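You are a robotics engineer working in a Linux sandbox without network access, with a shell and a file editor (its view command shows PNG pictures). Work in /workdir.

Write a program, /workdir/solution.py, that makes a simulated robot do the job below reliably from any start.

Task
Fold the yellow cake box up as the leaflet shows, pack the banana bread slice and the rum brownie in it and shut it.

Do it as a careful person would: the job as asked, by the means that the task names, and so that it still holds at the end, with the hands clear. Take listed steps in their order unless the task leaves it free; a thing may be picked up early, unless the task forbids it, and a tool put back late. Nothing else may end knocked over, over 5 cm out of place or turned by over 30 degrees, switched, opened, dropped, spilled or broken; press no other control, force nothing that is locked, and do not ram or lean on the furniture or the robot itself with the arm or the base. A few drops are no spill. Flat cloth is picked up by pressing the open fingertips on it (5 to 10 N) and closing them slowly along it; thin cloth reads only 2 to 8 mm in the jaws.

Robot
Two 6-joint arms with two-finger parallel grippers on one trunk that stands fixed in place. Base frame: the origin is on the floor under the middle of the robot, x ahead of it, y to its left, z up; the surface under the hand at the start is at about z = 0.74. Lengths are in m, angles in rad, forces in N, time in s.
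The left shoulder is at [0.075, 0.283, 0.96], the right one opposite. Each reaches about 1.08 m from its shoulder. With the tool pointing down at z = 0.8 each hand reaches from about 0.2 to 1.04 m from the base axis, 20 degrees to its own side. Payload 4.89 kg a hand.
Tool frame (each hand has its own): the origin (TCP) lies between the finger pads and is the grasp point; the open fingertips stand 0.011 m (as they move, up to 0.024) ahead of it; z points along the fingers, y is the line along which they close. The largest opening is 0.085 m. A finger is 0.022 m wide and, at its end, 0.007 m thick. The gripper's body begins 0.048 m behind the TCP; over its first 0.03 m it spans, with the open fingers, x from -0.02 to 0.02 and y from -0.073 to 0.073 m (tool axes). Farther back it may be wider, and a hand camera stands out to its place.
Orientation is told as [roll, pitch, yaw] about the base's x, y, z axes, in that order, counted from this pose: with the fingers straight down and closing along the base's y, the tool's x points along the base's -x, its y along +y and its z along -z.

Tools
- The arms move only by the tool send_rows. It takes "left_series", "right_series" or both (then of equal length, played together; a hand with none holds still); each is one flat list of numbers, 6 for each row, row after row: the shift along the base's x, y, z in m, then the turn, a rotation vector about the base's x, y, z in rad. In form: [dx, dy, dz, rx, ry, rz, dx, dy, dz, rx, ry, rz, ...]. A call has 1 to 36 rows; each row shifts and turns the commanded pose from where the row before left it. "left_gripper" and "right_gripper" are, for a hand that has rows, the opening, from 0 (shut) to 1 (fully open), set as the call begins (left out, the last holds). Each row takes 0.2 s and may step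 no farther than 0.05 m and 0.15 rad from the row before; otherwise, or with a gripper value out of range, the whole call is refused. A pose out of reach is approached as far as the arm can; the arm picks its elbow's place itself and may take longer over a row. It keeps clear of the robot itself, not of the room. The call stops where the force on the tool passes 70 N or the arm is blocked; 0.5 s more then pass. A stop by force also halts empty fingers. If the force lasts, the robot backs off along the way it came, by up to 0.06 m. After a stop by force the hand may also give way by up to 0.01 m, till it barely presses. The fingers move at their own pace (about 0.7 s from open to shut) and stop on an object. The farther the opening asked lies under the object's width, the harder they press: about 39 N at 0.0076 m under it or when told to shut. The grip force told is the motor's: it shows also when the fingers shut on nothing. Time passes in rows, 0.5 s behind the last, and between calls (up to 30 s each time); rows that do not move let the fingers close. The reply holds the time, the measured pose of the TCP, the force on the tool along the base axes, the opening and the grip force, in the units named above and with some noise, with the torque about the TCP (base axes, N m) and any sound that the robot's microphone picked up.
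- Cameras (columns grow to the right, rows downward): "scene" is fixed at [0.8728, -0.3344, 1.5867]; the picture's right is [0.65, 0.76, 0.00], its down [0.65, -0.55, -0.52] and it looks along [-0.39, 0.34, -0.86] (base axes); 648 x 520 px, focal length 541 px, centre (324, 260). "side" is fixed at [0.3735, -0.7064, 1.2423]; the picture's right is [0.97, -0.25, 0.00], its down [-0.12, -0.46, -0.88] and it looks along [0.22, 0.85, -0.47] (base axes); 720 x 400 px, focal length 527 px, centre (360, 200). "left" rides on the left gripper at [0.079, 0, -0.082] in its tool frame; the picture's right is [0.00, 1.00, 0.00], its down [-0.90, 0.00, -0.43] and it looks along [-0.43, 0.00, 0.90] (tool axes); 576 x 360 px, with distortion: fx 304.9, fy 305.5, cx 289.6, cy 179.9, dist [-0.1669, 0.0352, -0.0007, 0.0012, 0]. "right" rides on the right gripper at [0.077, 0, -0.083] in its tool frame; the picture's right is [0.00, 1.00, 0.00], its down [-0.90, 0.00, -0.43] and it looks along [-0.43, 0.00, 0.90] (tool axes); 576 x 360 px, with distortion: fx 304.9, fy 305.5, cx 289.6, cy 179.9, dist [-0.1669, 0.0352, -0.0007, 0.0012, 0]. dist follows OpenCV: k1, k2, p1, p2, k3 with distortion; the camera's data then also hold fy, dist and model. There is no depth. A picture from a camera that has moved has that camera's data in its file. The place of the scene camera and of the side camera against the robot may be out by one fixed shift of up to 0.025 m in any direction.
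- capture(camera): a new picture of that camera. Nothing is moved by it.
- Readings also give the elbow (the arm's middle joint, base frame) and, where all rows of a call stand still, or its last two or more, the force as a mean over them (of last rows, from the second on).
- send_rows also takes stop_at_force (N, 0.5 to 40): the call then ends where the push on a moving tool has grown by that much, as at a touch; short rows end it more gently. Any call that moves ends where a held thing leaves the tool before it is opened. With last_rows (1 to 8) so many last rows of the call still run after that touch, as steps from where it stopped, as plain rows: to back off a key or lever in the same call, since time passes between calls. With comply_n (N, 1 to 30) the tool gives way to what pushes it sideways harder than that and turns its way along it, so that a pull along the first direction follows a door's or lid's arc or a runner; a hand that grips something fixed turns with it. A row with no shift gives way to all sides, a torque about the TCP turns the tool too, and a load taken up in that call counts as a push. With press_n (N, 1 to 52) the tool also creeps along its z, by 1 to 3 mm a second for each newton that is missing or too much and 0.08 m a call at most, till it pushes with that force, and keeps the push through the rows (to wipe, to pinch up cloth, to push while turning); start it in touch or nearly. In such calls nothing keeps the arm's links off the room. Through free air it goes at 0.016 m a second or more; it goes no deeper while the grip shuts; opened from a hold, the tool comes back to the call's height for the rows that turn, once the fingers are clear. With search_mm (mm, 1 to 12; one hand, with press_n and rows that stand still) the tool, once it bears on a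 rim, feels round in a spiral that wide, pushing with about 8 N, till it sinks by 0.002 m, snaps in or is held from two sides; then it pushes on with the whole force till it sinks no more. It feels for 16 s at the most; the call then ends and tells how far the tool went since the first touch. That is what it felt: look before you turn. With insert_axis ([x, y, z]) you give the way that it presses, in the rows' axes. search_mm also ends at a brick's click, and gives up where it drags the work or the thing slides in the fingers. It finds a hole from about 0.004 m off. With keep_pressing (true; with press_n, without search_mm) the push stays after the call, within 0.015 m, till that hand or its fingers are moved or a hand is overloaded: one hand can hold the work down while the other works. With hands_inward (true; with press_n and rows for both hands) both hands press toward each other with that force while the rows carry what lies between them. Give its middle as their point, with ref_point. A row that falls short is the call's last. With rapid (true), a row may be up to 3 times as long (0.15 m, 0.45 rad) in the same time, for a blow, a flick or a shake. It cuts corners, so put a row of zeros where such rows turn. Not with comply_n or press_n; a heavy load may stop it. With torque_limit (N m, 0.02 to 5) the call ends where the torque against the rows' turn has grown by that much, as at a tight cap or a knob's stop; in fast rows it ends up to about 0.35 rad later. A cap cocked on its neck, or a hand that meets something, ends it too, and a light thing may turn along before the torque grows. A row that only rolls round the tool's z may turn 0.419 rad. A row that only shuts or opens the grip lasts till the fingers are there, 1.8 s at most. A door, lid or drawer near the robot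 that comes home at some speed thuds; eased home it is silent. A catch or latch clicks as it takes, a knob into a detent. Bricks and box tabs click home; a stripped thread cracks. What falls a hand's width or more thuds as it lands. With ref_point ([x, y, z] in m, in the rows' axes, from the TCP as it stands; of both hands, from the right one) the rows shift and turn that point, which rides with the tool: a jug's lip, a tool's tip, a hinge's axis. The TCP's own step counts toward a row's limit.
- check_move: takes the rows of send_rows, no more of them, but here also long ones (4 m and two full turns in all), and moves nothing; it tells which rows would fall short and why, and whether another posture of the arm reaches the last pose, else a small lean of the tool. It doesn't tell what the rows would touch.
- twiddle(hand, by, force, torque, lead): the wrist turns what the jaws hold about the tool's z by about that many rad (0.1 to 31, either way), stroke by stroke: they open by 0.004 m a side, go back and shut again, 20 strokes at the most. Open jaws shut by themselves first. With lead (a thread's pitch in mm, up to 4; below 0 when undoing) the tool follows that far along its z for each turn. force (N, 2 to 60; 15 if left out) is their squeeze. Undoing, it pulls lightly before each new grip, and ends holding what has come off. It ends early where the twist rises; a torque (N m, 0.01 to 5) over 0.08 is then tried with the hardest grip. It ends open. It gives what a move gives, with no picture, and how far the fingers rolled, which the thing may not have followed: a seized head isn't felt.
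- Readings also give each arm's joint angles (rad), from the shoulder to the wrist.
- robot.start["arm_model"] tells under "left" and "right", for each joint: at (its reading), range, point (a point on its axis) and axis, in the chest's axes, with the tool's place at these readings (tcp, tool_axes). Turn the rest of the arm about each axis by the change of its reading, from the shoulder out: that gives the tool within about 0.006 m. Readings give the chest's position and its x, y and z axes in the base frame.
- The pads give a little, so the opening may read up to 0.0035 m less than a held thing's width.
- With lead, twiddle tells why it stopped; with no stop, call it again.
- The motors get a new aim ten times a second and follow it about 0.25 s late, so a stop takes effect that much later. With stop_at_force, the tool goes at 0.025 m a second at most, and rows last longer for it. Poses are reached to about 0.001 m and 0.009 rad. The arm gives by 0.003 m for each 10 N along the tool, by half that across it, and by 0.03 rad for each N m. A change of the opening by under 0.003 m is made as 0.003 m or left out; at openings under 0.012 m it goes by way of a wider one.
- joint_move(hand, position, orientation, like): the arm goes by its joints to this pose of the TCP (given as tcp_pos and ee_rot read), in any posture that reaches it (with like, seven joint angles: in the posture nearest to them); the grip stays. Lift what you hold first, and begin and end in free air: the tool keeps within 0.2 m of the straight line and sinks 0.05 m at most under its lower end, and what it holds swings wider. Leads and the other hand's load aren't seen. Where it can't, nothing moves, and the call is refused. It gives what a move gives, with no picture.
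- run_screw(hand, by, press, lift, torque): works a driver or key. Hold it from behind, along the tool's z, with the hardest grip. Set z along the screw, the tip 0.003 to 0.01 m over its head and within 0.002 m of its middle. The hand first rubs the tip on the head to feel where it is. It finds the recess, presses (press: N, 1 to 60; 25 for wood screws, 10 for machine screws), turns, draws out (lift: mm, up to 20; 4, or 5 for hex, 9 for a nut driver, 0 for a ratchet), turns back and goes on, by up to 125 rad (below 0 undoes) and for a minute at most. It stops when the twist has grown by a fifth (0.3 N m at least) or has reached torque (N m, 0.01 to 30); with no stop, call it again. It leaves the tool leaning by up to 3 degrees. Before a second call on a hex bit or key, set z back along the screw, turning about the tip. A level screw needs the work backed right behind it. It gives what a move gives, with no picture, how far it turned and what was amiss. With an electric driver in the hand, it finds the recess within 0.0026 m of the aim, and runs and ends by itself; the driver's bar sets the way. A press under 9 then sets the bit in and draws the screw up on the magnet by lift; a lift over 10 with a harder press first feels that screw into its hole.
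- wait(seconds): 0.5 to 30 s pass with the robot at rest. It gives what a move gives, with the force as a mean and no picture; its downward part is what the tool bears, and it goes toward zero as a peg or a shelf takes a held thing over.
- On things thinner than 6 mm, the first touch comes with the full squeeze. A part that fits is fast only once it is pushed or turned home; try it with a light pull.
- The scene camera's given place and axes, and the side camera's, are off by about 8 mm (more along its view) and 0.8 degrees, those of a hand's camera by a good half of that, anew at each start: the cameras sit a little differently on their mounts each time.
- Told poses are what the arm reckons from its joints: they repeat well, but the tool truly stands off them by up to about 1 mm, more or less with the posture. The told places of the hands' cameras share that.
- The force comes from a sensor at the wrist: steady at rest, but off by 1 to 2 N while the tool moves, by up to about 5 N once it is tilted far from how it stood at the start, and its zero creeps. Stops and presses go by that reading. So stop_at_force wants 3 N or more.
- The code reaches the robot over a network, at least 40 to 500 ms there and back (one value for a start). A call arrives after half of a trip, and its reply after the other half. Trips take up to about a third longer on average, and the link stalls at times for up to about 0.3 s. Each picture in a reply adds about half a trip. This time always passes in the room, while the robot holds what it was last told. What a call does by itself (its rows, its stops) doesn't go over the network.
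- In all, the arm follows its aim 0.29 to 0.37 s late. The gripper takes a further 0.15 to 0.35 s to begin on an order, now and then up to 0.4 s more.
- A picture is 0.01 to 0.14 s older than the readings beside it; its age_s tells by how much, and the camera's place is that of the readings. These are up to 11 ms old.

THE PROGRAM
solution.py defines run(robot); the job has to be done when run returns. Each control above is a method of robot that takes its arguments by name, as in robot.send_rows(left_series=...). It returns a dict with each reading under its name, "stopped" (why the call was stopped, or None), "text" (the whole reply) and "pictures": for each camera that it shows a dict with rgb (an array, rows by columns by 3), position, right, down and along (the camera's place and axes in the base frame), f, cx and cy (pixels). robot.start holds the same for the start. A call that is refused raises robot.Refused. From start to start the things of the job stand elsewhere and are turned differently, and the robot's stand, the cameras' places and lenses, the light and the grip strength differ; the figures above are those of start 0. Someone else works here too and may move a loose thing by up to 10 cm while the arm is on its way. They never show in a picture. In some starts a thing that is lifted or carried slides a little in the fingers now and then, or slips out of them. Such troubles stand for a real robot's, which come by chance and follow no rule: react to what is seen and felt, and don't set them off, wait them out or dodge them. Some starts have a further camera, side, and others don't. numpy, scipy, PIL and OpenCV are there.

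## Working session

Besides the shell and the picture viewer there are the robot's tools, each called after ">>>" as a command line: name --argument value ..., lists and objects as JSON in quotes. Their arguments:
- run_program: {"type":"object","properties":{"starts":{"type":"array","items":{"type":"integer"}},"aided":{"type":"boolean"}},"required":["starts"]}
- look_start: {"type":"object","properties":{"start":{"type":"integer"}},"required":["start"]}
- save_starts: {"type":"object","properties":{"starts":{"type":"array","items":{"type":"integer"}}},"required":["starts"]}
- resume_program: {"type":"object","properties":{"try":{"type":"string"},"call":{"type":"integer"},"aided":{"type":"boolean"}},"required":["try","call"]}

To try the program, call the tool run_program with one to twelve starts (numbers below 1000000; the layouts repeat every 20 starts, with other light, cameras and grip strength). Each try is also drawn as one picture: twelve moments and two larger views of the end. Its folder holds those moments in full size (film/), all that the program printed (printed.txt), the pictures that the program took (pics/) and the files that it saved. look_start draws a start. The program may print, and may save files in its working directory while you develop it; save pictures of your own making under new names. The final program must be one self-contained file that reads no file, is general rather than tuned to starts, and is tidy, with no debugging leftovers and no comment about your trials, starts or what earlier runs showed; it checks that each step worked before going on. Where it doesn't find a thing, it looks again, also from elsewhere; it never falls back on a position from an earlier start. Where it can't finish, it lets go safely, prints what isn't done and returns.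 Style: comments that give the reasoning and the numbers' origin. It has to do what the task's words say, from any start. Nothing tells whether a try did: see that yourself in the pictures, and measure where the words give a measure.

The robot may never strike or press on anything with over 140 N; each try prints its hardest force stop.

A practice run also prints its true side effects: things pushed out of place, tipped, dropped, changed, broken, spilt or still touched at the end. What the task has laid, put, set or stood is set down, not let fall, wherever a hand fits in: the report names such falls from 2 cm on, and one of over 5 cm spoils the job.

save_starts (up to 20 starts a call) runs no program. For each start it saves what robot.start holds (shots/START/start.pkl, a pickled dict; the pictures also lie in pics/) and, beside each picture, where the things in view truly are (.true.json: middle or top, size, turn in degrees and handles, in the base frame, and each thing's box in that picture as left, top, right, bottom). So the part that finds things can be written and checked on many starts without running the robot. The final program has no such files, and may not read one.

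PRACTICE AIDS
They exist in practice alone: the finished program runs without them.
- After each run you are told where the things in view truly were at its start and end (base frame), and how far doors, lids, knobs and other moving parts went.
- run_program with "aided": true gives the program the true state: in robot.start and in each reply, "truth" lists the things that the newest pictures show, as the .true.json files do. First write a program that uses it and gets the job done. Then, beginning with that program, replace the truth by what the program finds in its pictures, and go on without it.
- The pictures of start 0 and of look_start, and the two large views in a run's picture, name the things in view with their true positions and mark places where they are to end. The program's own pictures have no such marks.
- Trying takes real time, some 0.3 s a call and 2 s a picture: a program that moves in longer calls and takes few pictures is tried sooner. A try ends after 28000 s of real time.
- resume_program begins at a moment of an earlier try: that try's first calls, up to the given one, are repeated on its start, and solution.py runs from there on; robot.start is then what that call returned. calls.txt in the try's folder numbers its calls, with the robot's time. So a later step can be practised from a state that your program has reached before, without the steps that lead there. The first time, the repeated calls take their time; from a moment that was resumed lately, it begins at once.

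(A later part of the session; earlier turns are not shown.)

>>> run_program --starts '[53,44,47,49,50]'

```text
start 53: the program ran to its end; ended at 775 s after 341 calls; force stops 0; side effects: none; picture: runs/070_start53/film.png
truly, at the start (base frame, m): yellow cake box middle [0.496, -0.035, 0.741], turned -59.0 degrees; banana bread slice middle [0.504, 0.252, 0.757], turned 34.0 degrees; yellow cake box inside top [0.497, -0.034, 0.743], turned -59.0 degrees; rum brownie middle [0.509, -0.276, 0.758], turned -83.0 degrees; white cake board middle [0.509, -0.276, 0.744], turned -87.0 degrees; yellow cake box left back ear middle [0.519, 0.106, 0.741], turned to 0.0 degrees (shut 90.0, open 0.0); yellow cake box left lid wing middle [0.603, 0.146, 0.741], turned to 0.0 degrees (shut 90.0, open 0.0); yellow cake box right front ear middle [0.47, -0.179, 0.741], turned to -0.0 degrees (shut 90.0, open 0.0); yellow cake box right side middle [0.553, -0.128, 0.741], turned to 0.0 degrees (shut 90.0, open 0.0); green cake board middle [0.504, 0.252, 0.744], turned 38.0 degrees; yellow cake box back wall middle [0.576, 0.014, 0.741], turned to -0.0 degrees (shut 90.0, open 0.0); yellow cake box left side middle [0.439, 0.058, 0.741], turned to 0.0 degrees (shut 90.0, open 0.0); yellow cake box lid middle [0.652, 0.06, 0.741], turned to 0.0 degrees (shut 90.0, open 0.0); yellow cake box right back ear middle [0.633, -0.079, 0.741], turned to 0.0 degrees (shut 90.0, open 0.0); yellow cake box lid flap middle [0.724, 0.105, 0.741], turned to 0.0 degrees (shut 90.0, open 0.0); yellow cake box front wall middle [0.415, -0.085, 0.741], turned to -0.0 degrees (shut 90.0, open 0.0)
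truly, at the end (base frame, m): yellow cake box middle [0.443, -0.019, 0.741], turned -81.0 degrees; banana bread slice middle [0.44, 0.005, 0.752], turned 9.0 degrees; yellow cake box inside top [0.444, -0.019, 0.743], turned -81.0 degrees; rum brownie middle [0.45, -0.057, 0.753], turned -81.0 degrees; yellow cake box right lid wing middle [0.46, -0.097, 0.769], turned to 96.9 degrees (shut 90.0, open 0.0); yellow cake box left lid wing middle [0.434, 0.061, 0.769], turned to 94.8 degrees (shut 90.0, open 0.0); yellow cake box right side middle [0.456, -0.105, 0.764], turned to 89.2 degrees (shut 90.0, open 0.0); yellow cake box left side middle [0.429, 0.066, 0.764], turned to 89.2 degrees (shut 90.0, open 0.0); yellow cake box right back ear middle [0.52, -0.069, 0.764], turned to 89.3 degrees (shut 90.0, open 0.0); yellow cake box left back ear middle [0.5, 0.052, 0.764], turned to 89.3 degrees (shut 90.0, open 0.0); white cake board middle [0.51, -0.276, 0.744], turned -87.0 degrees; yellow cake box lid middle [0.45, -0.018, 0.786], turned to 93.1 degrees (shut 90.0, open 0.0); green cake board middle [0.504, 0.252, 0.744], turned 38.0 degrees; yellow cake box right front ear middle [0.384, -0.088, 0.764], turned to 89.6 degrees (shut 90.0, open 0.0); yellow cake box left front ear middle [0.366, 0.027, 0.764], turned to 89.6 degrees (shut 90.0, open 0.0); yellow cake box wall top middle [0.375, -0.03, 0.787], turned to 89.2 degrees (shut 90.0, open 0.0)
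truly, parts that move: yellow cake box left back ear turns from 90 (shut) to 0 (open) degrees: 0 at the start, -8.2 to 159.4 on the way, 89.3 at the end; yellow cake box left lid wing turns from 90 (shut) to 0 (open) degrees: 0 at the start, 0 to 160.4 on the way, 94.8 at the end; yellow cake box right front ear turns from 90 (shut) to 0 (open) degrees: -0 at the start, -13 to 152.3 on the way, 89.6 at the end; yellow cake box right side turns from 90 (shut) to 0 (open) degrees: 0 at the start, 0 to 140.6 on the way, 89.2 at the end; yellow cake box back wall turns from 90 (shut) to 0 (open) degrees: -0 at the start, -0.2 to 90.7 on the way, 87.2 at the end; yellow cake box left side turns from 90 (shut) to 0 (open) degrees: 0 at the start, 0 to 138.3 on the way, 89.2 at the end; yellow cake box lid turns from 90 (shut) to 0 (open) degrees: 0 at the start, 0 to 93.1 on the way, 93.1 at the end; yellow cake box right back ear turns from 90 (shut) to 0 (open) degrees: 0 at the start, -12.9 to 156.9 on the way, 89.3 at the end

start 44: the program ran to its end; ended at 772 s after 327 calls; force stops 0; side effects: none; picture: runs/070_start44/film.png
truly, at the start (base frame, m): yellow cake box middle [0.399, -0.069, 0.741], turned -64.0 degrees; banana bread slice middle [0.388, 0.195, 0.757], turned -36.0 degrees; yellow cake box inside top [0.4, -0.068, 0.743], turned -64.0 degrees; rum brownie middle [0.489, -0.308, 0.758], turned 148.0 degrees; white cake board middle [0.489, -0.308, 0.744], turned 144.0 degrees; yellow cake box left lid wing middle [0.523, 0.102, 0.741], turned to 0.0 degrees (shut 90.0, open 0.0); bar towel middle [0.869, -0.448, 0.765], its own corners [[0.811, -0.455, 0.742], [0.844, -0.559, 0.749], [0.925, -0.469, 0.763], [0.784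, -0.352, 0.741]], 19% lying open; yellow cake box left back ear middle [0.435, 0.07, 0.741], turned to 0.0 degrees (shut 90.0, open 0.0); yellow cake box lid middle [0.564, 0.012, 0.741], turned to 0.0 degrees (shut 90.0, open 0.0); yellow cake box lid flap middle [0.639, 0.049, 0.741], turned to 0.0 degrees (shut 90.0, open 0.0); green cake board middle [0.388, 0.195, 0.744], turned -32.0 degrees; yellow cake box back wall middle [0.484, -0.027, 0.741], turned to -0.0 degrees (shut 90.0, open 0.0); box leaflet middle [0.84, -0.109, 0.873], turned -88.0 degrees; yellow cake box left side middle [0.351, 0.029, 0.741], turned to 0.0 degrees (shut 90.0, open 0.0); yellow cake box right lid wing middle [0.61, -0.076, 0.741], turned to 0.0 degrees (shut 90.0, open 0.0); yellow cake box right back ear middle [0.531, -0.125, 0.741], turned to 0.0 degrees (shut 90.0, open 0.0)
truly, at the end (base frame, m): yellow cake box middle [0.425, -0.064, 0.741], turned -91.0 degrees; banana bread slice middle [0.428, -0.041, 0.752], turned -1.0 degrees; yellow cake box inside top [0.427, -0.064, 0.743], turned -91.0 degrees; rum brownie middle [0.424, -0.104, 0.753], turned -91.0 degrees; yellow cake box right lid wing middle [0.429, -0.144, 0.769], turned to 96.9 degrees (shut 90.0, open 0.0); yellow cake box left lid wing middle [0.43, 0.016, 0.769], turned to 96.2 degrees (shut 90.0, open 0.0); yellow cake box right side middle [0.424, -0.151, 0.764], turned to 89.2 degrees (shut 90.0, open 0.0); yellow cake box left side middle [0.426, 0.023, 0.764], turned to 89.2 degrees (shut 90.0, open 0.0); yellow cake box right back ear middle [0.493, -0.126, 0.764], turned to 89.3 degrees (shut 90.0, open 0.0); yellow cake box left back ear middle [0.494, -0.004, 0.764], turned to 89.3 degrees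 (shut 90.0, open 0.0); white cake board middle [0.489, -0.309, 0.744], turned 144.0 degrees; yellow cake box lid middle [0.432, -0.064, 0.786], turned to 93.2 degrees (shut 90.0, open 0.0); green cake board middle [0.388, 0.195, 0.744], turned -32.0 degrees; yellow cake box right front ear middle [0.356, -0.122, 0.764], turned to 89.6 degrees (shut 90.0, open 0.0); yellow cake box left front ear middle [0.357, -0.005, 0.764], turned to 89.6 degrees (shut 90.0, open 0.0); yellow cake box wall top middle [0.357, -0.063, 0.787], turned to 88.5 degrees (shut 90.0, open 0.0)
truly, parts that move: yellow cake box left lid wing turns from 90 (shut) to 0 (open) degrees: 0 at the start, 0 to 163.2 on the way, 96.2 at the end; yellow cake box left back ear turns from 90 (shut) to 0 (open) degrees: 0 at the start, -13 to 157.6 on the way, 89.3 at the end; yellow cake box lid turns from 90 (shut) to 0 (open) degrees: 0 at the start, 0 to 93.2 on the way, 93.2 at the end; yellow cake box lid flap turns from 90 (shut) to 0 (open) degrees: 0 at the start, 0 to 102 on the way, 86.4 at the end; yellow cake box back wall turns from 90 (shut) to 0 (open) degrees: -0 at the start, -0.1 to 87.3 on the way, 87.2 at the end; yellow cake box left side turns from 90 (shut) to 0 (open) degrees: 0 at the start, 0 to 140.6 on the way, 89.2 at the end; yellow cake box right lid wing turns from 90 (shut) to 0 (open) degrees: 0 at the start, 0 to 163.5 on the way, 96.9 at the end; yellow cake box right back ear turns from 90 (shut) to 0 (open) degrees: 0 at the start, -8.4 to 159.4 on the way, 89.3 at the end

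start 47: the program ran to its end; ended at 856 s after 335 calls; force stops 0; side effects: none; picture: runs/070_start47/film.png
truly, at the start (base frame, m): yellow cake box middle [0.56, -0.006, 0.741], turned -87.0 degrees; banana bread slice middle [0.641, 0.279, 0.757], turned -108.0 degrees; yellow cake box inside top [0.562, -0.006, 0.743], turned -87.0 degrees; rum brownie middle [0.61, -0.298, 0.758], turned 122.0 degrees; white cake board middle [0.61, -0.298, 0.744], turned 118.0 degrees; green cake board middle [0.641, 0.279, 0.744], turned -104.0 degrees; yellow cake box left side middle [0.555, 0.103, 0.741], turned to 0.0 degrees (shut 90.0, open 0.0); yellow cake box left front ear middle [0.458, 0.098, 0.741], turned to -0.0 degrees (shut 90.0, open 0.0); yellow cake box left back ear middle [0.649, 0.107, 0.741], turned to 0.0 degrees (shut 90.0, open 0.0); yellow cake box right back ear middle [0.659, -0.111, 0.741], turned to 0.0 degrees (shut 90.0, open 0.0); yellow cake box right side middle [0.566, -0.115, 0.741], turned to 0.0 degrees (shut 90.0, open 0.0); yellow cake box left lid wing middle [0.741, 0.102, 0.741], turned to 0.0 degrees (shut 90.0, open 0.0); yellow cake box right lid wing middle [0.751, -0.096, 0.741], turned to 0.0 degrees (shut 90.0, open 0.0); yellow cake box right front ear middle [0.469, -0.12, 0.741], turned to -0.0 degrees (shut 90.0, open 0.0); yellow cake box front wall middle [0.466, -0.011, 0.741], turned to -0.0 degrees (shut 90.0, open 0.0); yellow cake box back wall middle [0.655, -0.002, 0.741], turned to -0.0 degrees (shut 90.0, open 0.0)
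truly, at the end (base frame, m): yellow cake box middle [0.506, -0.007, 0.741], turned -88.0 degrees; banana bread slice middle [0.504, 0.016, 0.752], turned 2.0 degrees; yellow cake box inside top [0.508, -0.007, 0.743], turned -88.0 degrees; rum brownie middle [0.509, -0.044, 0.753], turned 92.0 degrees; yellow cake box right lid wing middle [0.513, -0.087, 0.769], turned to 94.8 degrees (shut 90.0, open 0.0); yellow cake box left lid wing middle [0.508, 0.073, 0.769], turned to 97.4 degrees (shut 90.0, open 0.0); yellow cake box right side middle [0.509, -0.094, 0.764], turned to 89.2 degrees (shut 90.0, open 0.0); yellow cake box left side middle [0.503, 0.08, 0.764], turned to 89.2 degrees (shut 90.0, open 0.0); yellow cake box right back ear middle [0.577, -0.066, 0.764], turned to 89.4 degrees (shut 90.0, open 0.0); yellow cake box left back ear middle [0.572, 0.057, 0.764], turned to 89.4 degrees (shut 90.0, open 0.0); yellow cake box lid middle [0.513, -0.007, 0.786], turned to 93.1 degrees (shut 90.0, open 0.0); yellow cake box right front ear middle [0.44, -0.068, 0.764], turned to 89.6 degrees (shut 90.0, open 0.0); yellow cake box left front ear middle [0.436, 0.049, 0.764], turned to 89.6 degrees (shut 90.0, open 0.0); white cake board middle [0.61, -0.298, 0.744], turned 118.0 degrees; yellow cake box wall top middle [0.438, -0.01, 0.787], turned to 85.8 degrees (shut 90.0, open 0.0); green cake board middle [0.641, 0.279, 0.744], turned -104.0 degrees
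truly, parts that move: yellow cake box left side turns from 90 (shut) to 0 (open) degrees: 0 at the start, 0 to 140.6 on the way, 89.2 at the end; yellow cake box left front ear turns from 90 (shut) to 0 (open) degrees: -0 at the start, -13 to 151.6 on the way, 89.6 at the end; yellow cake box left back ear turns from 90 (shut) to 0 (open) degrees: 0 at the start, -13 to 157.1 on the way, 89.4 at the end; yellow cake box right back ear turns from 90 (shut) to 0 (open) degrees: 0 at the start, -5.5 to 158.9 on the way, 89.4 at the end; yellow cake box right side turns from 90 (shut) to 0 (open) degrees: 0 at the start, 0 to 137.1 on the way, 89.2 at the end; yellow cake box left lid wing turns from 90 (shut) to 0 (open) degrees: 0 at the start, 0 to 164.4 on the way, 97.4 at the end; yellow cake box right lid wing turns from 90 (shut) to 0 (open) degrees: 0 at the start, 0 to 160.4 on the way, 94.8 at the end; yellow cake box right front ear turns from 90 (shut) to 0 (open) degrees: -0 at the start, -5.5 to 154.5 on the way, 89.6 at the end

start 49: the program ran to its end; ended at 811 s after 329 calls; force stops 0; side effects: none; picture: runs/070_start49/film.png
truly, at the start (base frame, m): yellow cake box middle [0.436, -0.029, 0.741], turned -72.0 degrees; banana bread slice middle [0.461, 0.229, 0.757], turned 172.0 degrees; yellow cake box inside top [0.437, -0.029, 0.743], turned -72.0 degrees; rum brownie middle [0.401, -0.313, 0.758], turned 78.0 degrees; yellow cake box left lid wing middle [0.581, 0.123, 0.741], turned to 0.0 degrees (shut 90.0, open 0.0); green cake board middle [0.461, 0.229, 0.744], turned 176.0 degrees; yellow cake box lid flap middle [0.69, 0.055, 0.741], turned to 0.0 degrees (shut 90.0, open 0.0); white cake board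 middle [0.401, -0.313, 0.744], turned 74.0 degrees; yellow cake box left back ear middle [0.49, 0.104, 0.741], turned to 0.0 degrees (shut 90.0, open 0.0); yellow cake box lid middle [0.61, 0.028, 0.741], turned to 0.0 degrees (shut 90.0, open 0.0); yellow cake box right back ear middle [0.559, -0.103, 0.741], turned to 0.0 degrees (shut 90.0, open 0.0); yellow cake box right side middle [0.47, -0.133, 0.741], turned to 0.0 degrees (shut 90.0, open 0.0); green pop stick middle [0.698, 0.66, 0.8], turned -90.0 degrees; bar towel middle [0.872, -0.448, 0.765], its own corners [[0.812, -0.456, 0.742], [0.845, -0.56, 0.749], [0.918, -0.466, 0.754], [0.798, -0.349, 0.741]], 18% lying open; yellow cake box right lid wing middle [0.643, -0.065, 0.741], turned to 0.0 degrees (shut 90.0, open 0.0); yellow cake box right front ear middle [0.378, -0.163, 0.741], turned to -0.0 degrees (shut 90.0, open 0.0)
truly, at the end (base frame, m): yellow cake box middle [0.442, -0.029, 0.741], turned -80.0 degrees; banana bread slice middle [0.44, -0.005, 0.752], turned -169.0 degrees; yellow cake box inside top [0.444, -0.029, 0.743], turned -80.0 degrees; rum brownie middle [0.451, -0.065, 0.753], turned 100.0 degrees; yellow cake box right lid wing middle [0.461, -0.107, 0.769], turned to 95.8 degrees (shut 90.0, open 0.0); yellow cake box left lid wing middle [0.432, 0.05, 0.769], turned to 97.5 degrees (shut 90.0, open 0.0); yellow cake box right side middle [0.458, -0.114, 0.764], turned to 89.3 degrees (shut 90.0, open 0.0); yellow cake box left side middle [0.426, 0.056, 0.764], turned to 89.3 degrees (shut 90.0, open 0.0); yellow cake box right back ear middle [0.52, -0.077, 0.764], turned to 89.3 degrees (shut 90.0, open 0.0); yellow cake box left back ear middle [0.498, 0.044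, 0.764], turned to 89.3 degrees (shut 90.0, open 0.0); green cake board middle [0.461, 0.229, 0.744], turned 176.0 degrees; yellow cake box lid middle [0.449, -0.028, 0.786], turned to 93.1 degrees (shut 90.0, open 0.0); yellow cake box right front ear middle [0.385, -0.099, 0.764], turned to 89.6 degrees (shut 90.0, open 0.0); yellow cake box left front ear middle [0.364, 0.016, 0.764], turned to 89.6 degrees (shut 90.0, open 0.0); yellow cake box wall top middle [0.375, -0.041, 0.787], turned to 90.0 degrees (shut 90.0, open 0.0); yellow cake box back wall middle [0.513, -0.016, 0.764], turned to 87.2 degrees (shut 90.0, open 0.0)
truly, parts that move: yellow cake box left lid wing turns from 90 (shut) to 0 (open) degrees: 0 at the start, 0 to 164.6 on the way, 97.5 at the end; yellow cake box lid flap turns from 90 (shut) to 0 (open) degrees: 0 at the start, 0 to 110.6 on the way, 86.5 at the end; yellow cake box left back ear turns from 90 (shut) to 0 (open) degrees: 0 at the start, -12.3 to 155.1 on the way, 89.3 at the end; yellow cake box lid turns from 90 (shut) to 0 (open) degrees: 0 at the start, 0 to 93.1 on the way, 93.1 at the end; yellow cake box right back ear turns from 90 (shut) to 0 (open) degrees: 0 at the start, -9.5 to 157.2 on the way, 89.3 at the end; yellow cake box right side turns from 90 (shut) to 0 (open) degrees: 0 at the start, 0 to 139 on the way, 89.3 at the end; yellow cake box right lid wing turns from 90 (shut) to 0 (open) degrees: 0 at the start, 0 to 161.9 on the way, 95.8 at the end; yellow cake box right front ear turns from 90 (shut) to 0 (open) degrees: -0 at the start, -9.6 to 157 on the way, 89.6 at the end

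start 50: the program ran to its end; ended at 763 s after 329 calls; force stops 0; side effects: none; picture: runs/070_start50/film.png
truly, at the start (base frame, m): yellow cake box middle [0.425, -0.071, 0.741], turned -112.0 degrees; banana bread slice middle [0.423, 0.202, 0.757], turned 154.0 degrees; yellow cake box inside top [0.427, -0.072, 0.743], turned -112.0 degrees; rum brownie middle [0.43, -0.374, 0.758], turned -155.0 degrees; yellow cake box right lid wing middle [0.56, -0.233, 0.741], turned to 0.0 degrees (shut 90.0, open 0.0); yellow cake box left side middle [0.467, 0.03, 0.741], turned to 0.0 degrees (shut 90.0, open 0.0); yellow cake box left back ear middle [0.553, -0.006, 0.741], turned to 0.0 degrees (shut 90.0, open 0.0); green cake board middle [0.423, 0.202, 0.744], turned 158.0 degrees; white cake board middle [0.43, -0.374, 0.744], turned -159.0 degrees; yellow cake box right back ear middle [0.471, -0.207, 0.741], turned to 0.0 degrees (shut 90.0, open 0.0); yellow cake box lid flap middle [0.673, -0.172, 0.741], turned to 0.0 degrees (shut 90.0, open 0.0); yellow cake box left front ear middle [0.377, 0.067, 0.741], turned to -0.0 degrees (shut 90.0, open 0.0); yellow cake box lid middle [0.595, -0.14, 0.741], turned to 0.0 degrees (shut 90.0, open 0.0); yellow cake box left lid wing middle [0.635, -0.05, 0.741], turned to 0.0 degrees (shut 90.0, open 0.0); yellow cake box back wall middle [0.512, -0.107, 0.741], turned to -0.0 degrees (shut 90.0, open 0.0); yellow cake box front wall middle [0.338, -0.035, 0.741], turned to -0.0 degrees (shut 90.0, open 0.0)
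truly, at the end (base frame, m): yellow cake box middle [0.446, -0.074, 0.741], turned -99.0 degrees; banana bread slice middle [0.453, -0.051, 0.752], turned 171.0 degrees; yellow cake box inside top [0.447, -0.075, 0.743], turned -99.0 degrees; rum brownie middle [0.44, -0.112, 0.753], turned -99.0 degrees; yellow cake box left lid wing middle [0.463, 0.004, 0.769], turned to 95.8 degrees (shut 90.0, open 0.0); yellow cake box right lid wing middle [0.437, -0.154, 0.769], turned to 95.5 degrees (shut 90.0, open 0.0); yellow cake box left side middle [0.46, 0.011, 0.764], turned to 89.5 degrees (shut 90.0, open 0.0); yellow cake box right side middle [0.432, -0.16, 0.764], turned to 89.5 degrees (shut 90.0, open 0.0); yellow cake box left back ear middle [0.523, -0.025, 0.764], turned to 89.4 degrees (shut 90.0, open 0.0); yellow cake box right back ear middle [0.503, -0.146, 0.764], turned to 89.4 degrees (shut 90.0, open 0.0); yellow cake box lid middle [0.453, -0.076, 0.786], turned to 93.2 degrees (shut 90.0, open 0.0); yellow cake box left front ear middle [0.388, -0.006, 0.764], turned to 89.6 degrees (shut 90.0, open 0.0); yellow cake box right front ear middle [0.369, -0.121, 0.764], turned to 89.6 degrees (shut 90.0, open 0.0); white cake board middle [0.43, -0.372, 0.744], turned -159.0 degrees; green cake board middle [0.423, 0.201, 0.744], turned 158.0 degrees; yellow cake box wall top middle [0.378, -0.063, 0.786], turned to 90.9 degrees (shut 90.0, open 0.0)
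truly, parts that move: yellow cake box right lid wing turns from 90 (shut) to 0 (open) degrees: 0 at the start, 0 to 161.6 on the way, 95.5 at the end; yellow cake box left side turns from 90 (shut) to 0 (open) degrees: 0 at the start, 0 to 140 on the way, 89.5 at the end; yellow cake box left back ear turns from 90 (shut) to 0 (open) degrees: 0 at the start, -11.7 to 158.5 on the way, 89.4 at the end; yellow cake box right back ear turns from 90 (shut) to 0 (open) degrees: 0 at the start, -12 to 159 on the way, 89.4 at the end; yellow cake box lid flap turns from 90 (shut) to 0 (open) degrees: 0 at the start, 0 to 102.9 on the way, 86.3 at the end; yellow cake box left front ear turns from 90 (shut) to 0 (open) degrees: -0 at the start, -11.7 to 152.4 on the way, 89.6 at the end; yellow cake box lid turns from 90 (shut) to 0 (open) degrees: 0 at the start, 0 to 93.2 on the way, 93.2 at the end; yellow cake box left lid wing turns from 90 (shut) to 0 (open) degrees: 0 at the start, 0 to 162.4 on the way, 95.8 at the end
```

```bash
cd /workdir; cmp solution.py final_v2.py && echo same
```

```text
same
```

>>> run_program --starts '[151,252,354,455,556]'

```text
start 151: the program ran to its end; ended at 908 s after 337 calls; force stops 0; side effects: none; picture: runs/071_start151/film.png
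truly, at the start (base frame, m): yellow cake box middle [0.448, -0.008, 0.741], turned -72.0 degrees; banana bread slice middle [0.543, 0.313, 0.757], turned 154.0 degrees; yellow cake box inside top [0.45, -0.008, 0.743], turned -72.0 degrees; rum brownie middle [0.502, -0.269, 0.758], turned -86.0 degrees; white cake board middle [0.502, -0.269, 0.744], turned -90.0 degrees; green cake board middle [0.543, 0.313, 0.744], turned 158.0 degrees; yellow cake box left lid wing middle [0.594, 0.143, 0.741], turned to 0.0 degrees (shut 90.0, open 0.0); yellow cake box right back ear middle [0.571, -0.083, 0.741], turned to 0.0 degrees (shut 90.0, open 0.0); box leaflet middle [0.87, 0.134, 0.873], turned -82.0 degrees; yellow cake box right side middle [0.482, -0.112, 0.741], turned to 0.0 degrees (shut 90.0, open 0.0); yellow cake box right lid wing middle [0.656, -0.045, 0.741], turned to 0.0 degrees (shut 90.0, open 0.0); bar towel middle [0.922, -0.348, 0.765], its own corners [[0.862, -0.356, 0.742], [0.895, -0.46, 0.749], [0.968, -0.366, 0.754], [0.848, -0.25, 0.741]], 18% lying open; yellow cake box left back ear middle [0.504, 0.124, 0.741], turned to 0.0 degrees (shut 90.0, open 0.0); yellow cake box lid flap middle [0.703, 0.075, 0.741], turned to 0.0 degrees (shut 90.0, open 0.0); yellow cake box lid middle [0.622, 0.048, 0.741], turned to 0.0 degrees (shut 90.0, open 0.0); yellow cake box right front ear middle [0.39, -0.142, 0.741], turned to -0.0 degrees (shut 90.0, open 0.0)
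truly, at the end (base frame, m): yellow cake box middle [0.455, -0.009, 0.741], turned -79.0 degrees; banana bread slice middle [0.453, 0.013, 0.752], turned -170.0 degrees; yellow cake box inside top [0.457, -0.009, 0.743], turned -79.0 degrees; rum brownie middle [0.465, -0.048, 0.753], turned -79.0 degrees; yellow cake box left lid wing middle [0.445, 0.07, 0.769], turned to 97.8 degrees (shut 90.0, open 0.0); yellow cake box right lid wing middle [0.474, -0.087, 0.769], turned to 97.0 degrees (shut 90.0, open 0.0); yellow cake box left side middle [0.439, 0.076, 0.764], turned to 89.2 degrees (shut 90.0, open 0.0); yellow cake box right side middle [0.471, -0.095, 0.764], turned to 89.2 degrees (shut 90.0, open 0.0); yellow cake box left back ear middle [0.511, 0.064, 0.764], turned to 89.3 degrees (shut 90.0, open 0.0); yellow cake box right back ear middle [0.534, -0.057, 0.764], turned to 89.3 degrees (shut 90.0, open 0.0); white cake board middle [0.502, -0.269, 0.744], turned -90.0 degrees; yellow cake box lid middle [0.462, -0.008, 0.786], turned to 93.1 degrees (shut 90.0, open 0.0); yellow cake box left front ear middle [0.377, 0.035, 0.764], turned to 89.6 degrees (shut 90.0, open 0.0); yellow cake box right front ear middle [0.399, -0.079, 0.764], turned to 89.6 degrees (shut 90.0, open 0.0); yellow cake box wall top middle [0.388, -0.022, 0.787], turned to 87.8 degrees (shut 90.0, open 0.0); yellow cake box back wall middle [0.527, 0.004, 0.764], turned to 87.3 degrees (shut 90.0, open 0.0)
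truly, parts that move: yellow cake box left lid wing turns from 90 (shut) to 0 (open) degrees: 0 at the start, 0 to 164.8 on the way, 97.8 at the end; yellow cake box right back ear turns from 90 (shut) to 0 (open) degrees: 0 at the start, -6.7 to 159.5 on the way, 89.3 at the end; yellow cake box right side turns from 90 (shut) to 0 (open) degrees: 0 at the start, 0 to 137.6 on the way, 89.2 at the end; yellow cake box right lid wing turns from 90 (shut) to 0 (open) degrees: 0 at the start, 0 to 163.6 on the way, 97 at the end; yellow cake box left back ear turns from 90 (shut) to 0 (open) degrees: 0 at the start, -16.8 to 155.3 on the way, 89.3 at the end; yellow cake box lid flap turns from 90 (shut) to 0 (open) degrees: 0 at the start, 0 to 108 on the way, 86.4 at the end; yellow cake box lid turns from 90 (shut) to 0 (open) degrees: 0 at the start, 0 to 93.1 on the way, 93.1 at the end; yellow cake box right front ear turns from 90 (shut) to 0 (open) degrees: -0 at the start, -6.7 to 157.6 on the way, 89.6 at the end

start 252: the program ran to its end; ended at 762 s after 334 calls; force stops 0; side effects: none; picture: runs/071_start252/film.png
truly, at the start (base frame, m): yellow cake box middle [0.463, 0.042, 0.741], turned -104.0 degrees; banana bread slice middle [0.43, 0.373, 0.757], turned 121.0 degrees; yellow cake box inside top [0.465, 0.042, 0.743], turned -104.0 degrees; rum brownie middle [0.441, -0.197, 0.758], turned 73.0 degrees; yellow cake box right lid wing middle [0.619, -0.1, 0.741], turned to 0.0 degrees (shut 90.0, open 0.0); yellow cake box right back ear middle [0.527, -0.087, 0.741], turned to 0.0 degrees (shut 90.0, open 0.0); yellow cake box lid middle [0.641, -0.003, 0.741], turned to 0.0 degrees (shut 90.0, open 0.0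); green cake board middle [0.43, 0.373, 0.744], turned 125.0 degrees; yellow cake box back wall middle [0.555, 0.019, 0.741], turned to -0.0 degrees (shut 90.0, open 0.0); yellow cake box lid flap middle [0.723, -0.024, 0.741], turned to 0.0 degrees (shut 90.0, open 0.0); yellow cake box right side middle [0.436, -0.064, 0.741], turned to 0.0 degrees (shut 90.0, open 0.0); white cake board middle [0.441, -0.197, 0.744], turned 69.0 degrees; yellow cake box left side middle [0.49, 0.148, 0.741], turned to 0.0 degrees (shut 90.0, open 0.0); yellow cake box left lid wing middle [0.668, 0.092, 0.741], turned to 0.0 degrees (shut 90.0, open 0.0); box leaflet middle [0.879, 0.033, 0.873], turned -87.0 degrees; yellow cake box left back ear middle [0.581, 0.125, 0.741], turned to 0.0 degrees (shut 90.0, open 0.0)
truly, at the end (base frame, m): yellow cake box middle [0.46, 0.028, 0.741], turned -86.0 degrees; banana bread slice middle [0.46, 0.053, 0.752], turned -176.0 degrees; yellow cake box inside top [0.462, 0.028, 0.743], turned -86.0 degrees; rum brownie middle [0.464, -0.01, 0.753], turned 95.0 degrees; yellow cake box right lid wing middle [0.47, -0.051, 0.769], turned to 97.8 degrees (shut 90.0, open 0.0); yellow cake box left lid wing middle [0.459, 0.109, 0.769], turned to 95.0 degrees (shut 90.0, open 0.0); yellow cake box right side middle [0.466, -0.059, 0.764], turned to 89.2 degrees (shut 90.0, open 0.0); yellow cake box left side middle [0.454, 0.115, 0.764], turned to 89.2 degrees (shut 90.0, open 0.0); yellow cake box right back ear middle [0.532, -0.028, 0.764], turned to 89.3 degrees (shut 90.0, open 0.0); yellow cake box left back ear middle [0.524, 0.094, 0.764], turned to 89.3 degrees (shut 90.0, open 0.0); white cake board middle [0.441, -0.196, 0.744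], turned 69.0 degrees; yellow cake box lid middle [0.467, 0.029, 0.786], turned to 93.1 degrees (shut 90.0, open 0.0); yellow cake box left front ear middle [0.387, 0.081, 0.764], turned to 89.6 degrees (shut 90.0, open 0.0); yellow cake box right front ear middle [0.396, -0.035, 0.764], turned to 89.6 degrees (shut 90.0, open 0.0); yellow cake box wall top middle [0.391, 0.023, 0.787], turned to 88.6 degrees (shut 90.0, open 0.0); yellow cake box back wall middle [0.532, 0.033, 0.764], turned to 87.2 degrees (shut 90.0, open 0.0)
truly, parts that move: yellow cake box right lid wing turns from 90 (shut) to 0 (open) degrees: 0 at the start, 0 to 165 on the way, 97.8 at the end; yellow cake box right back ear turns from 90 (shut) to 0 (open) degrees: 0 at the start, -12.3 to 156.3 on the way, 89.3 at the end; yellow cake box lid turns from 90 (shut) to 0 (open) degrees: 0 at the start, 0 to 93.2 on the way, 93.1 at the end; yellow cake box back wall turns from 90 (shut) to 0 (open) degrees: -0 at the start, -0.4 to 90.7 on the way, 87.2 at the end; yellow cake box lid flap turns from 90 (shut) to 0 (open) degrees: 0 at the start, 0 to 103.9 on the way, 86.4 at the end; yellow cake box right side turns from 90 (shut) to 0 (open) degrees: 0 at the start, 0 to 140.3 on the way, 89.2 at the end; yellow cake box left side turns from 90 (shut) to 0 (open) degrees: 0 at the start, 0 to 138.1 on the way, 89.2 at the end; yellow cake box left lid wing turns from 90 (shut) to 0 (open) degrees: 0 at the start, 0 to 160.8 on the way, 95 at the end

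start 354: the program ran to its end; ended at 832 s after 338 calls; force stops 0; side effects: none; picture: runs/071_start354/film.png
truly, at the start (base frame, m): yellow cake box middle [0.466, 0.015, 0.741], turned -87.0 degrees; banana bread slice middle [0.5, 0.301, 0.757], turned -47.0 degrees; yellow cake box inside top [0.467, 0.015, 0.743], turned -87.0 degrees; rum brownie middle [0.429, -0.2, 0.758], turned 169.0 degrees; yellow cake box right back ear middle [0.564, -0.089, 0.741], turned to 0.0 degrees (shut 90.0, open 0.0); white cake board middle [0.429, -0.2, 0.744], turned 165.0 degrees; yellow cake box right side middle [0.471, -0.094, 0.741], turned to 0.0 degrees (shut 90.0, open 0.0); yellow cake box right lid wing middle [0.656, -0.075, 0.741], turned to 0.0 degrees (shut 90.0, open 0.0); green cake board middle [0.5, 0.301, 0.744], turned -43.0 degrees; yellow cake box left lid wing middle [0.647, 0.123, 0.741], turned to 0.0 degrees (shut 90.0, open 0.0); box leaflet middle [0.856, 0.059, 0.873], turned -90.0 degrees; yellow cake box right front ear middle [0.374, -0.098, 0.741], turned to -0.0 degrees (shut 90.0, open 0.0); yellow cake box left back ear middle [0.554, 0.128, 0.741], turned to 0.0 degrees (shut 90.0, open 0.0); yellow cake box back wall middle [0.56, 0.02, 0.741], turned to -0.0 degrees (shut 90.0, open 0.0); yellow cake box lid middle [0.649, 0.024, 0.741], turned to 0.0 degrees (shut 90.0, open 0.0); yellow cake box lid flap middle [0.733, 0.028, 0.741], turned to 0.0 degrees (shut 90.0, open 0.0)
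truly, at the end (base frame, m): yellow cake box middle [0.437, 0.031, 0.741], turned -82.0 degrees; banana bread slice middle [0.434, 0.054, 0.752], turned 8.0 degrees; yellow cake box inside top [0.439, 0.031, 0.743], turned -82.0 degrees; rum brownie middle [0.446, -0.01, 0.753], turned -81.0 degrees; yellow cake box left lid wing middle [0.43, 0.111, 0.769], turned to 96.8 degrees (shut 90.0, open 0.0); yellow cake box right lid wing middle [0.453, -0.048, 0.769], turned to 95.5 degrees (shut 90.0, open 0.0); yellow cake box left side middle [0.425, 0.117, 0.764], turned to 89.2 degrees (shut 90.0, open 0.0); yellow cake box right side middle [0.449, -0.055, 0.764], turned to 89.2 degrees (shut 90.0, open 0.0); yellow cake box left back ear middle [0.496, 0.102, 0.764], turned to 89.3 degrees (shut 90.0, open 0.0); yellow cake box right back ear middle [0.514, -0.02, 0.764], turned to 89.4 degrees (shut 90.0, open 0.0); white cake board middle [0.429, -0.2, 0.744], turned 165.0 degrees; yellow cake box lid middle [0.444, 0.032, 0.786], turned to 92.9 degrees (shut 90.0, open 0.0); green cake board middle [0.502, 0.301, 0.744], turned -42.0 degrees; yellow cake box left front ear middle [0.361, 0.079, 0.764], turned to 89.6 degrees (shut 90.0, open 0.0); yellow cake box right front ear middle [0.378, -0.036, 0.764], turned to 89.6 degrees (shut 90.0, open 0.0); yellow cake box wall top middle [0.369, 0.021, 0.787], turned to 86.7 degrees (shut 90.0, open 0.0)
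truly, parts that move: yellow cake box right back ear turns from 90 (shut) to 0 (open) degrees: 0 at the start, -9.2 to 159.6 on the way, 89.4 at the end; yellow cake box right side turns from 90 (shut) to 0 (open) degrees: 0 at the start, 0 to 138.8 on the way, 89.2 at the end; yellow cake box right lid wing turns from 90 (shut) to 0 (open) degrees: 0 at the start, 0 to 161.4 on the way, 95.5 at the end; yellow cake box left lid wing turns from 90 (shut) to 0 (open) degrees: 0 at the start, 0 to 163.5 on the way, 96.8 at the end; yellow cake box right front ear turns from 90 (shut) to 0 (open) degrees: -0 at the start, -9.2 to 157.8 on the way, 89.6 at the end; yellow cake box left back ear turns from 90 (shut) to 0 (open) degrees: 0 at the start, -12.6 to 155.7 on the way, 89.3 at the end; yellow cake box back wall turns from 90 (shut) to 0 (open) degrees: -0 at the start, -0.2 to 87 on the way, 87 at the end; yellow cake box lid turns from 90 (shut) to 0 (open) degrees: 0 at the start, 0 to 93 on the way, 92.9 at the end

start 455: the program ran to its end; ended at 907 s after 341 calls; force stops 0; side effects: none; picture: runs/071_start455/film.png
truly, at the start (base frame, m): yellow cake box middle [0.468, -0.077, 0.741], turned -85.0 degrees; banana bread slice middle [0.511, 0.2, 0.757], turned 173.0 degrees; yellow cake box inside top [0.47, -0.077, 0.743], turned -85.0 degrees; rum brownie middle [0.472, -0.294, 0.758], turned -67.0 degrees; green cake board middle [0.511, 0.2, 0.744], turned 177.0 degrees; yellow cake box left back ear middle [0.552, 0.04, 0.741], turned to 0.0 degrees (shut 90.0, open 0.0); yellow cake box left lid wing middle [0.645, 0.038, 0.741], turned to 0.0 degrees (shut 90.0, open 0.0); yellow cake box left side middle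 [0.458, 0.032, 0.741], turned to 0.0 degrees (shut 90.0, open 0.0); white cake board middle [0.472, -0.294, 0.744], turned -71.0 degrees; bar towel middle [0.922, -0.448, 0.765], its own corners [[0.862, -0.456, 0.742], [0.895, -0.56, 0.749], [0.968, -0.466, 0.754], [0.848, -0.35, 0.741]], 18% lying open; whipper head middle [0.659, -0.725, 0.766], turned -90.0 degrees; yellow cake box back wall middle [0.562, -0.068, 0.741], turned to -0.0 degrees (shut 90.0, open 0.0); yellow cake box lid middle [0.651, -0.06, 0.741], turned to 0.0 degrees (shut 90.0, open 0.0); yellow cake box left front ear middle [0.362, 0.023, 0.741], turned to -0.0 degrees (shut 90.0, open 0.0)
truly, at the end (base frame, m): yellow cake box middle [0.44, -0.047, 0.741], turned -87.0 degrees; banana bread slice middle [0.441, -0.026, 0.752], turned -177.0 degrees; yellow cake box inside top [0.442, -0.047, 0.743], turned -87.0 degrees; rum brownie middle [0.444, -0.085, 0.753], turned -87.0 degrees; yellow cake box left lid wing middle [0.441, 0.033, 0.77], turned to 97.8 degrees (shut 90.0, open 0.0); yellow cake box right lid wing middle [0.449, -0.127, 0.77], turned to 95.4 degrees (shut 90.0, open 0.0); yellow cake box left side middle [0.436, 0.04, 0.764], turned to 89.1 degrees (shut 90.0, open 0.0); yellow cake box right side middle [0.445, -0.134, 0.764], turned to 89.1 degrees (shut 90.0, open 0.0); yellow cake box left back ear middle [0.506, 0.018, 0.764], turned to 89.4 degrees (shut 90.0, open 0.0); white cake board middle [0.472, -0.294, 0.744], turned -71.0 degrees; yellow cake box right back ear middle [0.512, -0.105, 0.764], turned to 89.4 degrees (shut 90.0, open 0.0); green cake board middle [0.511, 0.199, 0.744], turned 177.0 degrees; yellow cake box lid middle [0.447, -0.047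, 0.786], turned to 92.8 degrees (shut 90.0, open 0.0); yellow cake box left front ear middle [0.369, 0.008, 0.764], turned to 89.6 degrees (shut 90.0, open 0.0); yellow cake box right front ear middle [0.375, -0.109, 0.764], turned to 89.6 degrees (shut 90.0, open 0.0); yellow cake box wall top middle [0.372, -0.05, 0.787], turned to 86.2 degrees (shut 90.0, open 0.0)
truly, parts that move: yellow cake box left back ear turns from 90 (shut) to 0 (open) degrees: 0 at the start, -13.6 to 157.4 on the way, 89.4 at the end; yellow cake box left lid wing turns from 90 (shut) to 0 (open) degrees: 0 at the start, 0 to 165 on the way, 97.8 at the end; yellow cake box left side turns from 90 (shut) to 0 (open) degrees: 0 at the start, 0 to 140.9 on the way, 89.1 at the end; yellow cake box back wall turns from 90 (shut) to 0 (open) degrees: -0 at the start, -0.1 to 87 on the way, 87 at the end; yellow cake box lid turns from 90 (shut) to 0 (open) degrees: 0 at the start, 0 to 92.8 on the way, 92.8 at the end; yellow cake box left front ear turns from 90 (shut) to 0 (open) degrees: -0 at the start, -13.6 to 151.6 on the way, 89.6 at the end; yellow cake box right side turns from 90 (shut) to 0 (open) degrees: 0 at the start, 0 to 138.5 on the way, 89.1 at the end; yellow cake box right back ear turns from 90 (shut) to 0 (open) degrees: 0 at the start, -8.6 to 158.8 on the way, 89.4 at the end

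start 556: the program ran to its end; ended at 784 s after 351 calls; force stops 0; side effects: none; picture: runs/071_start556/film.png
truly, at the start (base frame, m): yellow cake box middle [0.43, 0.012, 0.741], turned -85.0 degrees; banana bread slice middle [0.487, 0.24, 0.757], turned -15.0 degrees; yellow cake box inside top [0.432, 0.012, 0.743], turned -85.0 degrees; rum brownie middle [0.452, -0.209, 0.758], turned -7.0 degrees; white cake board middle [0.452, -0.209, 0.744], turned -11.0 degrees; green cake board middle [0.487, 0.24, 0.744], turned -11.0 degrees; yellow cake box left lid wing middle [0.607, 0.127, 0.741], turned to 0.0 degrees (shut 90.0, open 0.0); yellow cake box right back ear middle [0.533, -0.088, 0.741], turned to 0.0 degrees (shut 90.0, open 0.0); yellow cake box right lid wing middle [0.624, -0.07, 0.741], turned to 0.0 degrees (shut 90.0, open 0.0); yellow cake box left back ear middle [0.514, 0.129, 0.741], turned to 0.0 degrees (shut 90.0, open 0.0); yellow cake box right side middle [0.44, -0.097, 0.741], turned to 0.0 degrees (shut 90.0, open 0.0); box leaflet middle [0.815, 0.04, 0.873], turned -81.0 degrees; yellow cake box lid middle [0.613, 0.028, 0.741], turned to 0.0 degrees (shut 90.0, open 0.0); yellow cake box lid flap middle [0.697, 0.035, 0.741], turned to 0.0 degrees (shut 90.0, open 0.0); yellow cake box right front ear middle [0.344, -0.105, 0.741], turned to -0.0 degrees (shut 90.0, open 0.0); yellow cake box back wall middle [0.524, 0.02, 0.741], turned to -0.0 degrees (shut 90.0, open 0.0)
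truly, at the end (base frame, m): yellow cake box middle [0.401, 0.0, 0.741], turned -87.0 degrees; banana bread slice middle [0.402, 0.023, 0.752], turned 3.0 degrees; yellow cake box inside top [0.402, 0.0, 0.743], turned -87.0 degrees; rum brownie middle [0.406, -0.043, 0.753], turned 94.0 degrees; yellow cake box left lid wing middle [0.4, 0.08, 0.769], turned to 96.5 degrees (shut 90.0, open 0.0); yellow cake box right lid wing middle [0.41, -0.081, 0.769], turned to 94.3 degrees (shut 90.0, open 0.0); yellow cake box left side middle [0.396, 0.086, 0.764], turned to 89.4 degrees (shut 90.0, open 0.0); yellow cake box right side middle [0.406, -0.087, 0.764], turned to 89.4 degrees (shut 90.0, open 0.0); white cake board middle [0.452, -0.209, 0.744], turned -11.0 degrees; yellow cake box left back ear middle [0.465, 0.065, 0.764], turned to 89.3 degrees (shut 90.0, open 0.0); yellow cake box right back ear middle [0.473, -0.058, 0.764], turned to 89.3 degrees (shut 90.0, open 0.0); green cake board middle [0.487, 0.24, 0.744], turned -11.0 degrees; yellow cake box lid middle [0.408, 0.0, 0.786], turned to 93.0 degrees (shut 90.0, open 0.0); yellow cake box left front ear middle [0.329, 0.054, 0.764], turned to 89.6 degrees (shut 90.0, open 0.0); yellow cake box right front ear middle [0.336, -0.063, 0.764], turned to 89.6 degrees (shut 90.0, open 0.0); yellow cake box wall top middle [0.332, -0.004, 0.787], turned to 89.9 degrees (shut 90.0, open 0.0)
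truly, parts that move: yellow cake box left lid wing turns from 90 (shut) to 0 (open) degrees: 0 at the start, 0 to 163 on the way, 96.5 at the end; yellow cake box right back ear turns from 90 (shut) to 0 (open) degrees: 0 at the start, -10.3 to 158.3 on the way, 89.3 at the end; yellow cake box right lid wing turns from 90 (shut) to 0 (open) degrees: 0 at the start, 0 to 159.7 on the way, 94.3 at the end; yellow cake box left back ear turns from 90 (shut) to 0 (open) degrees: 0 at the start, -13.7 to 155.9 on the way, 89.3 at the end; yellow cake box right side turns from 90 (shut) to 0 (open) degrees: 0 at the start, 0 to 139.4 on the way, 89.4 at the end; yellow cake box lid turns from 90 (shut) to 0 (open) degrees: 0 at the start, 0 to 93 on the way, 93 at the end; yellow cake box lid flap turns from 90 (shut) to 0 (open) degrees: 0 at the start, 0 to 106.4 on the way, 86.5 at the end; yellow cake box right front ear turns from 90 (shut) to 0 (open) degrees: -0 at the start, -10.3 to 158.3 on the way, 89.6 at the end
```

```bash
cd /workdir; cmp solution.py final_v2.py && cmp solution.py runs/071_start556/solution.py && cmp solution.py runs/070_start53/solution.py && echo "same file"; cat runs/07[01]*/printed.txt | wc -c; grep -nE "open\(|pickle|truth|DEV|Spy|import " solution.py; python3 - <<'PY'
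import cv2,glob,numpy as np
ims=[]
for d in sorted(glob.glob('/workdir/runs/07[01]_start*')):
    im=cv2.imread(d+'/film.png'); h,w=im.shape[:2]
    t=cv2.resize(im[600:,w//2:],(400,250)); cv2.putText(t,d.split('start')[1],(5,22),0,.8,(255,255,255),2); ims.append(t)
ims+=[ims[0]*0]*(12-len(ims))
cv2.imwrite('/workdir/ends.png',np.vstack([np.hstack(ims[i:i+4]) for i in (0,4,8)]))
PY
```

```text
same file
0
12:import re
13:from contextlib import suppress
14:from functools import partial
16:import cv2
17:import numpy as np
18:from scipy.optimize import least_squares
19:from scipy.spatial.transform import Rotation
```

View /workdir/ends.png

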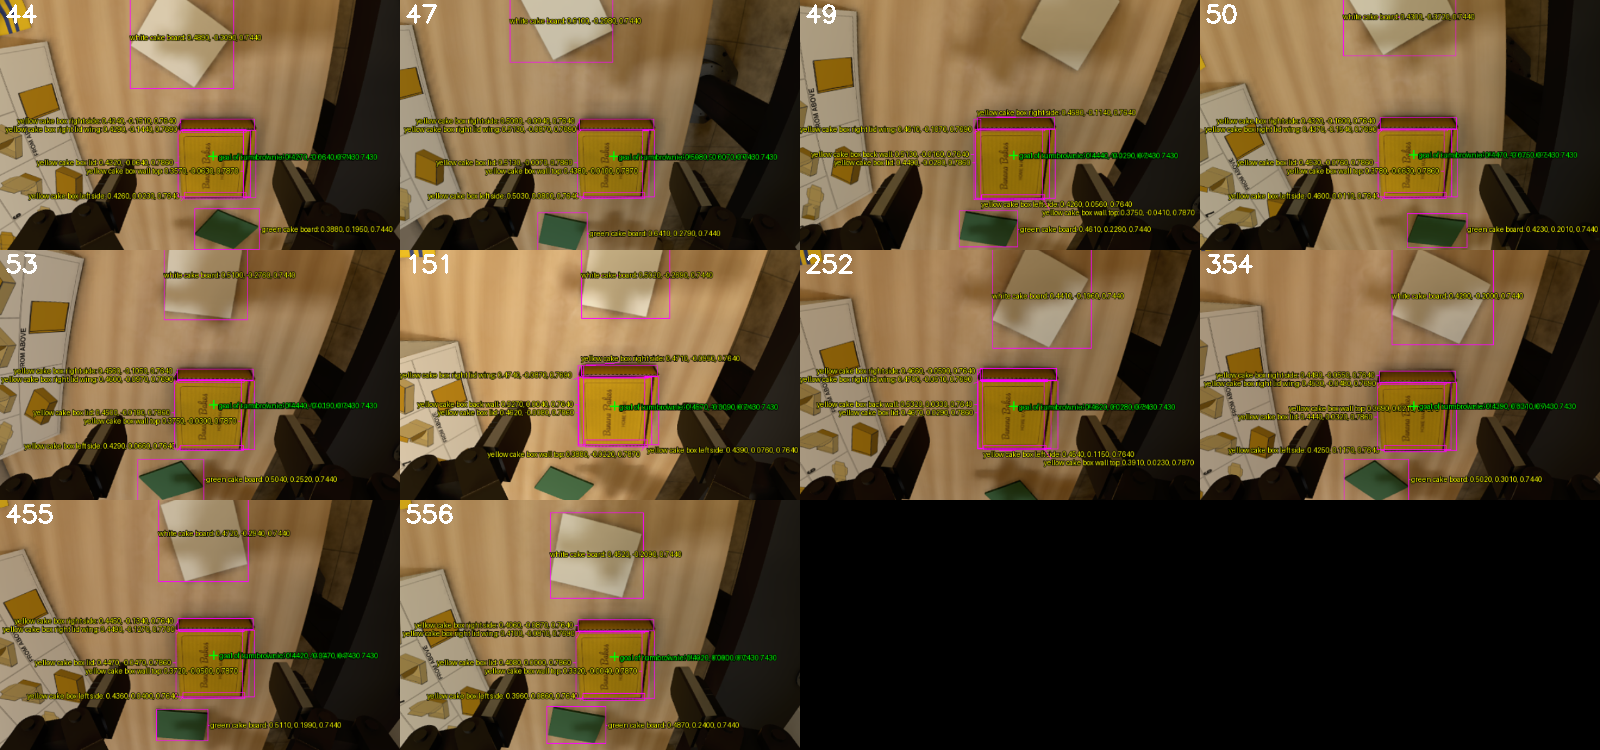

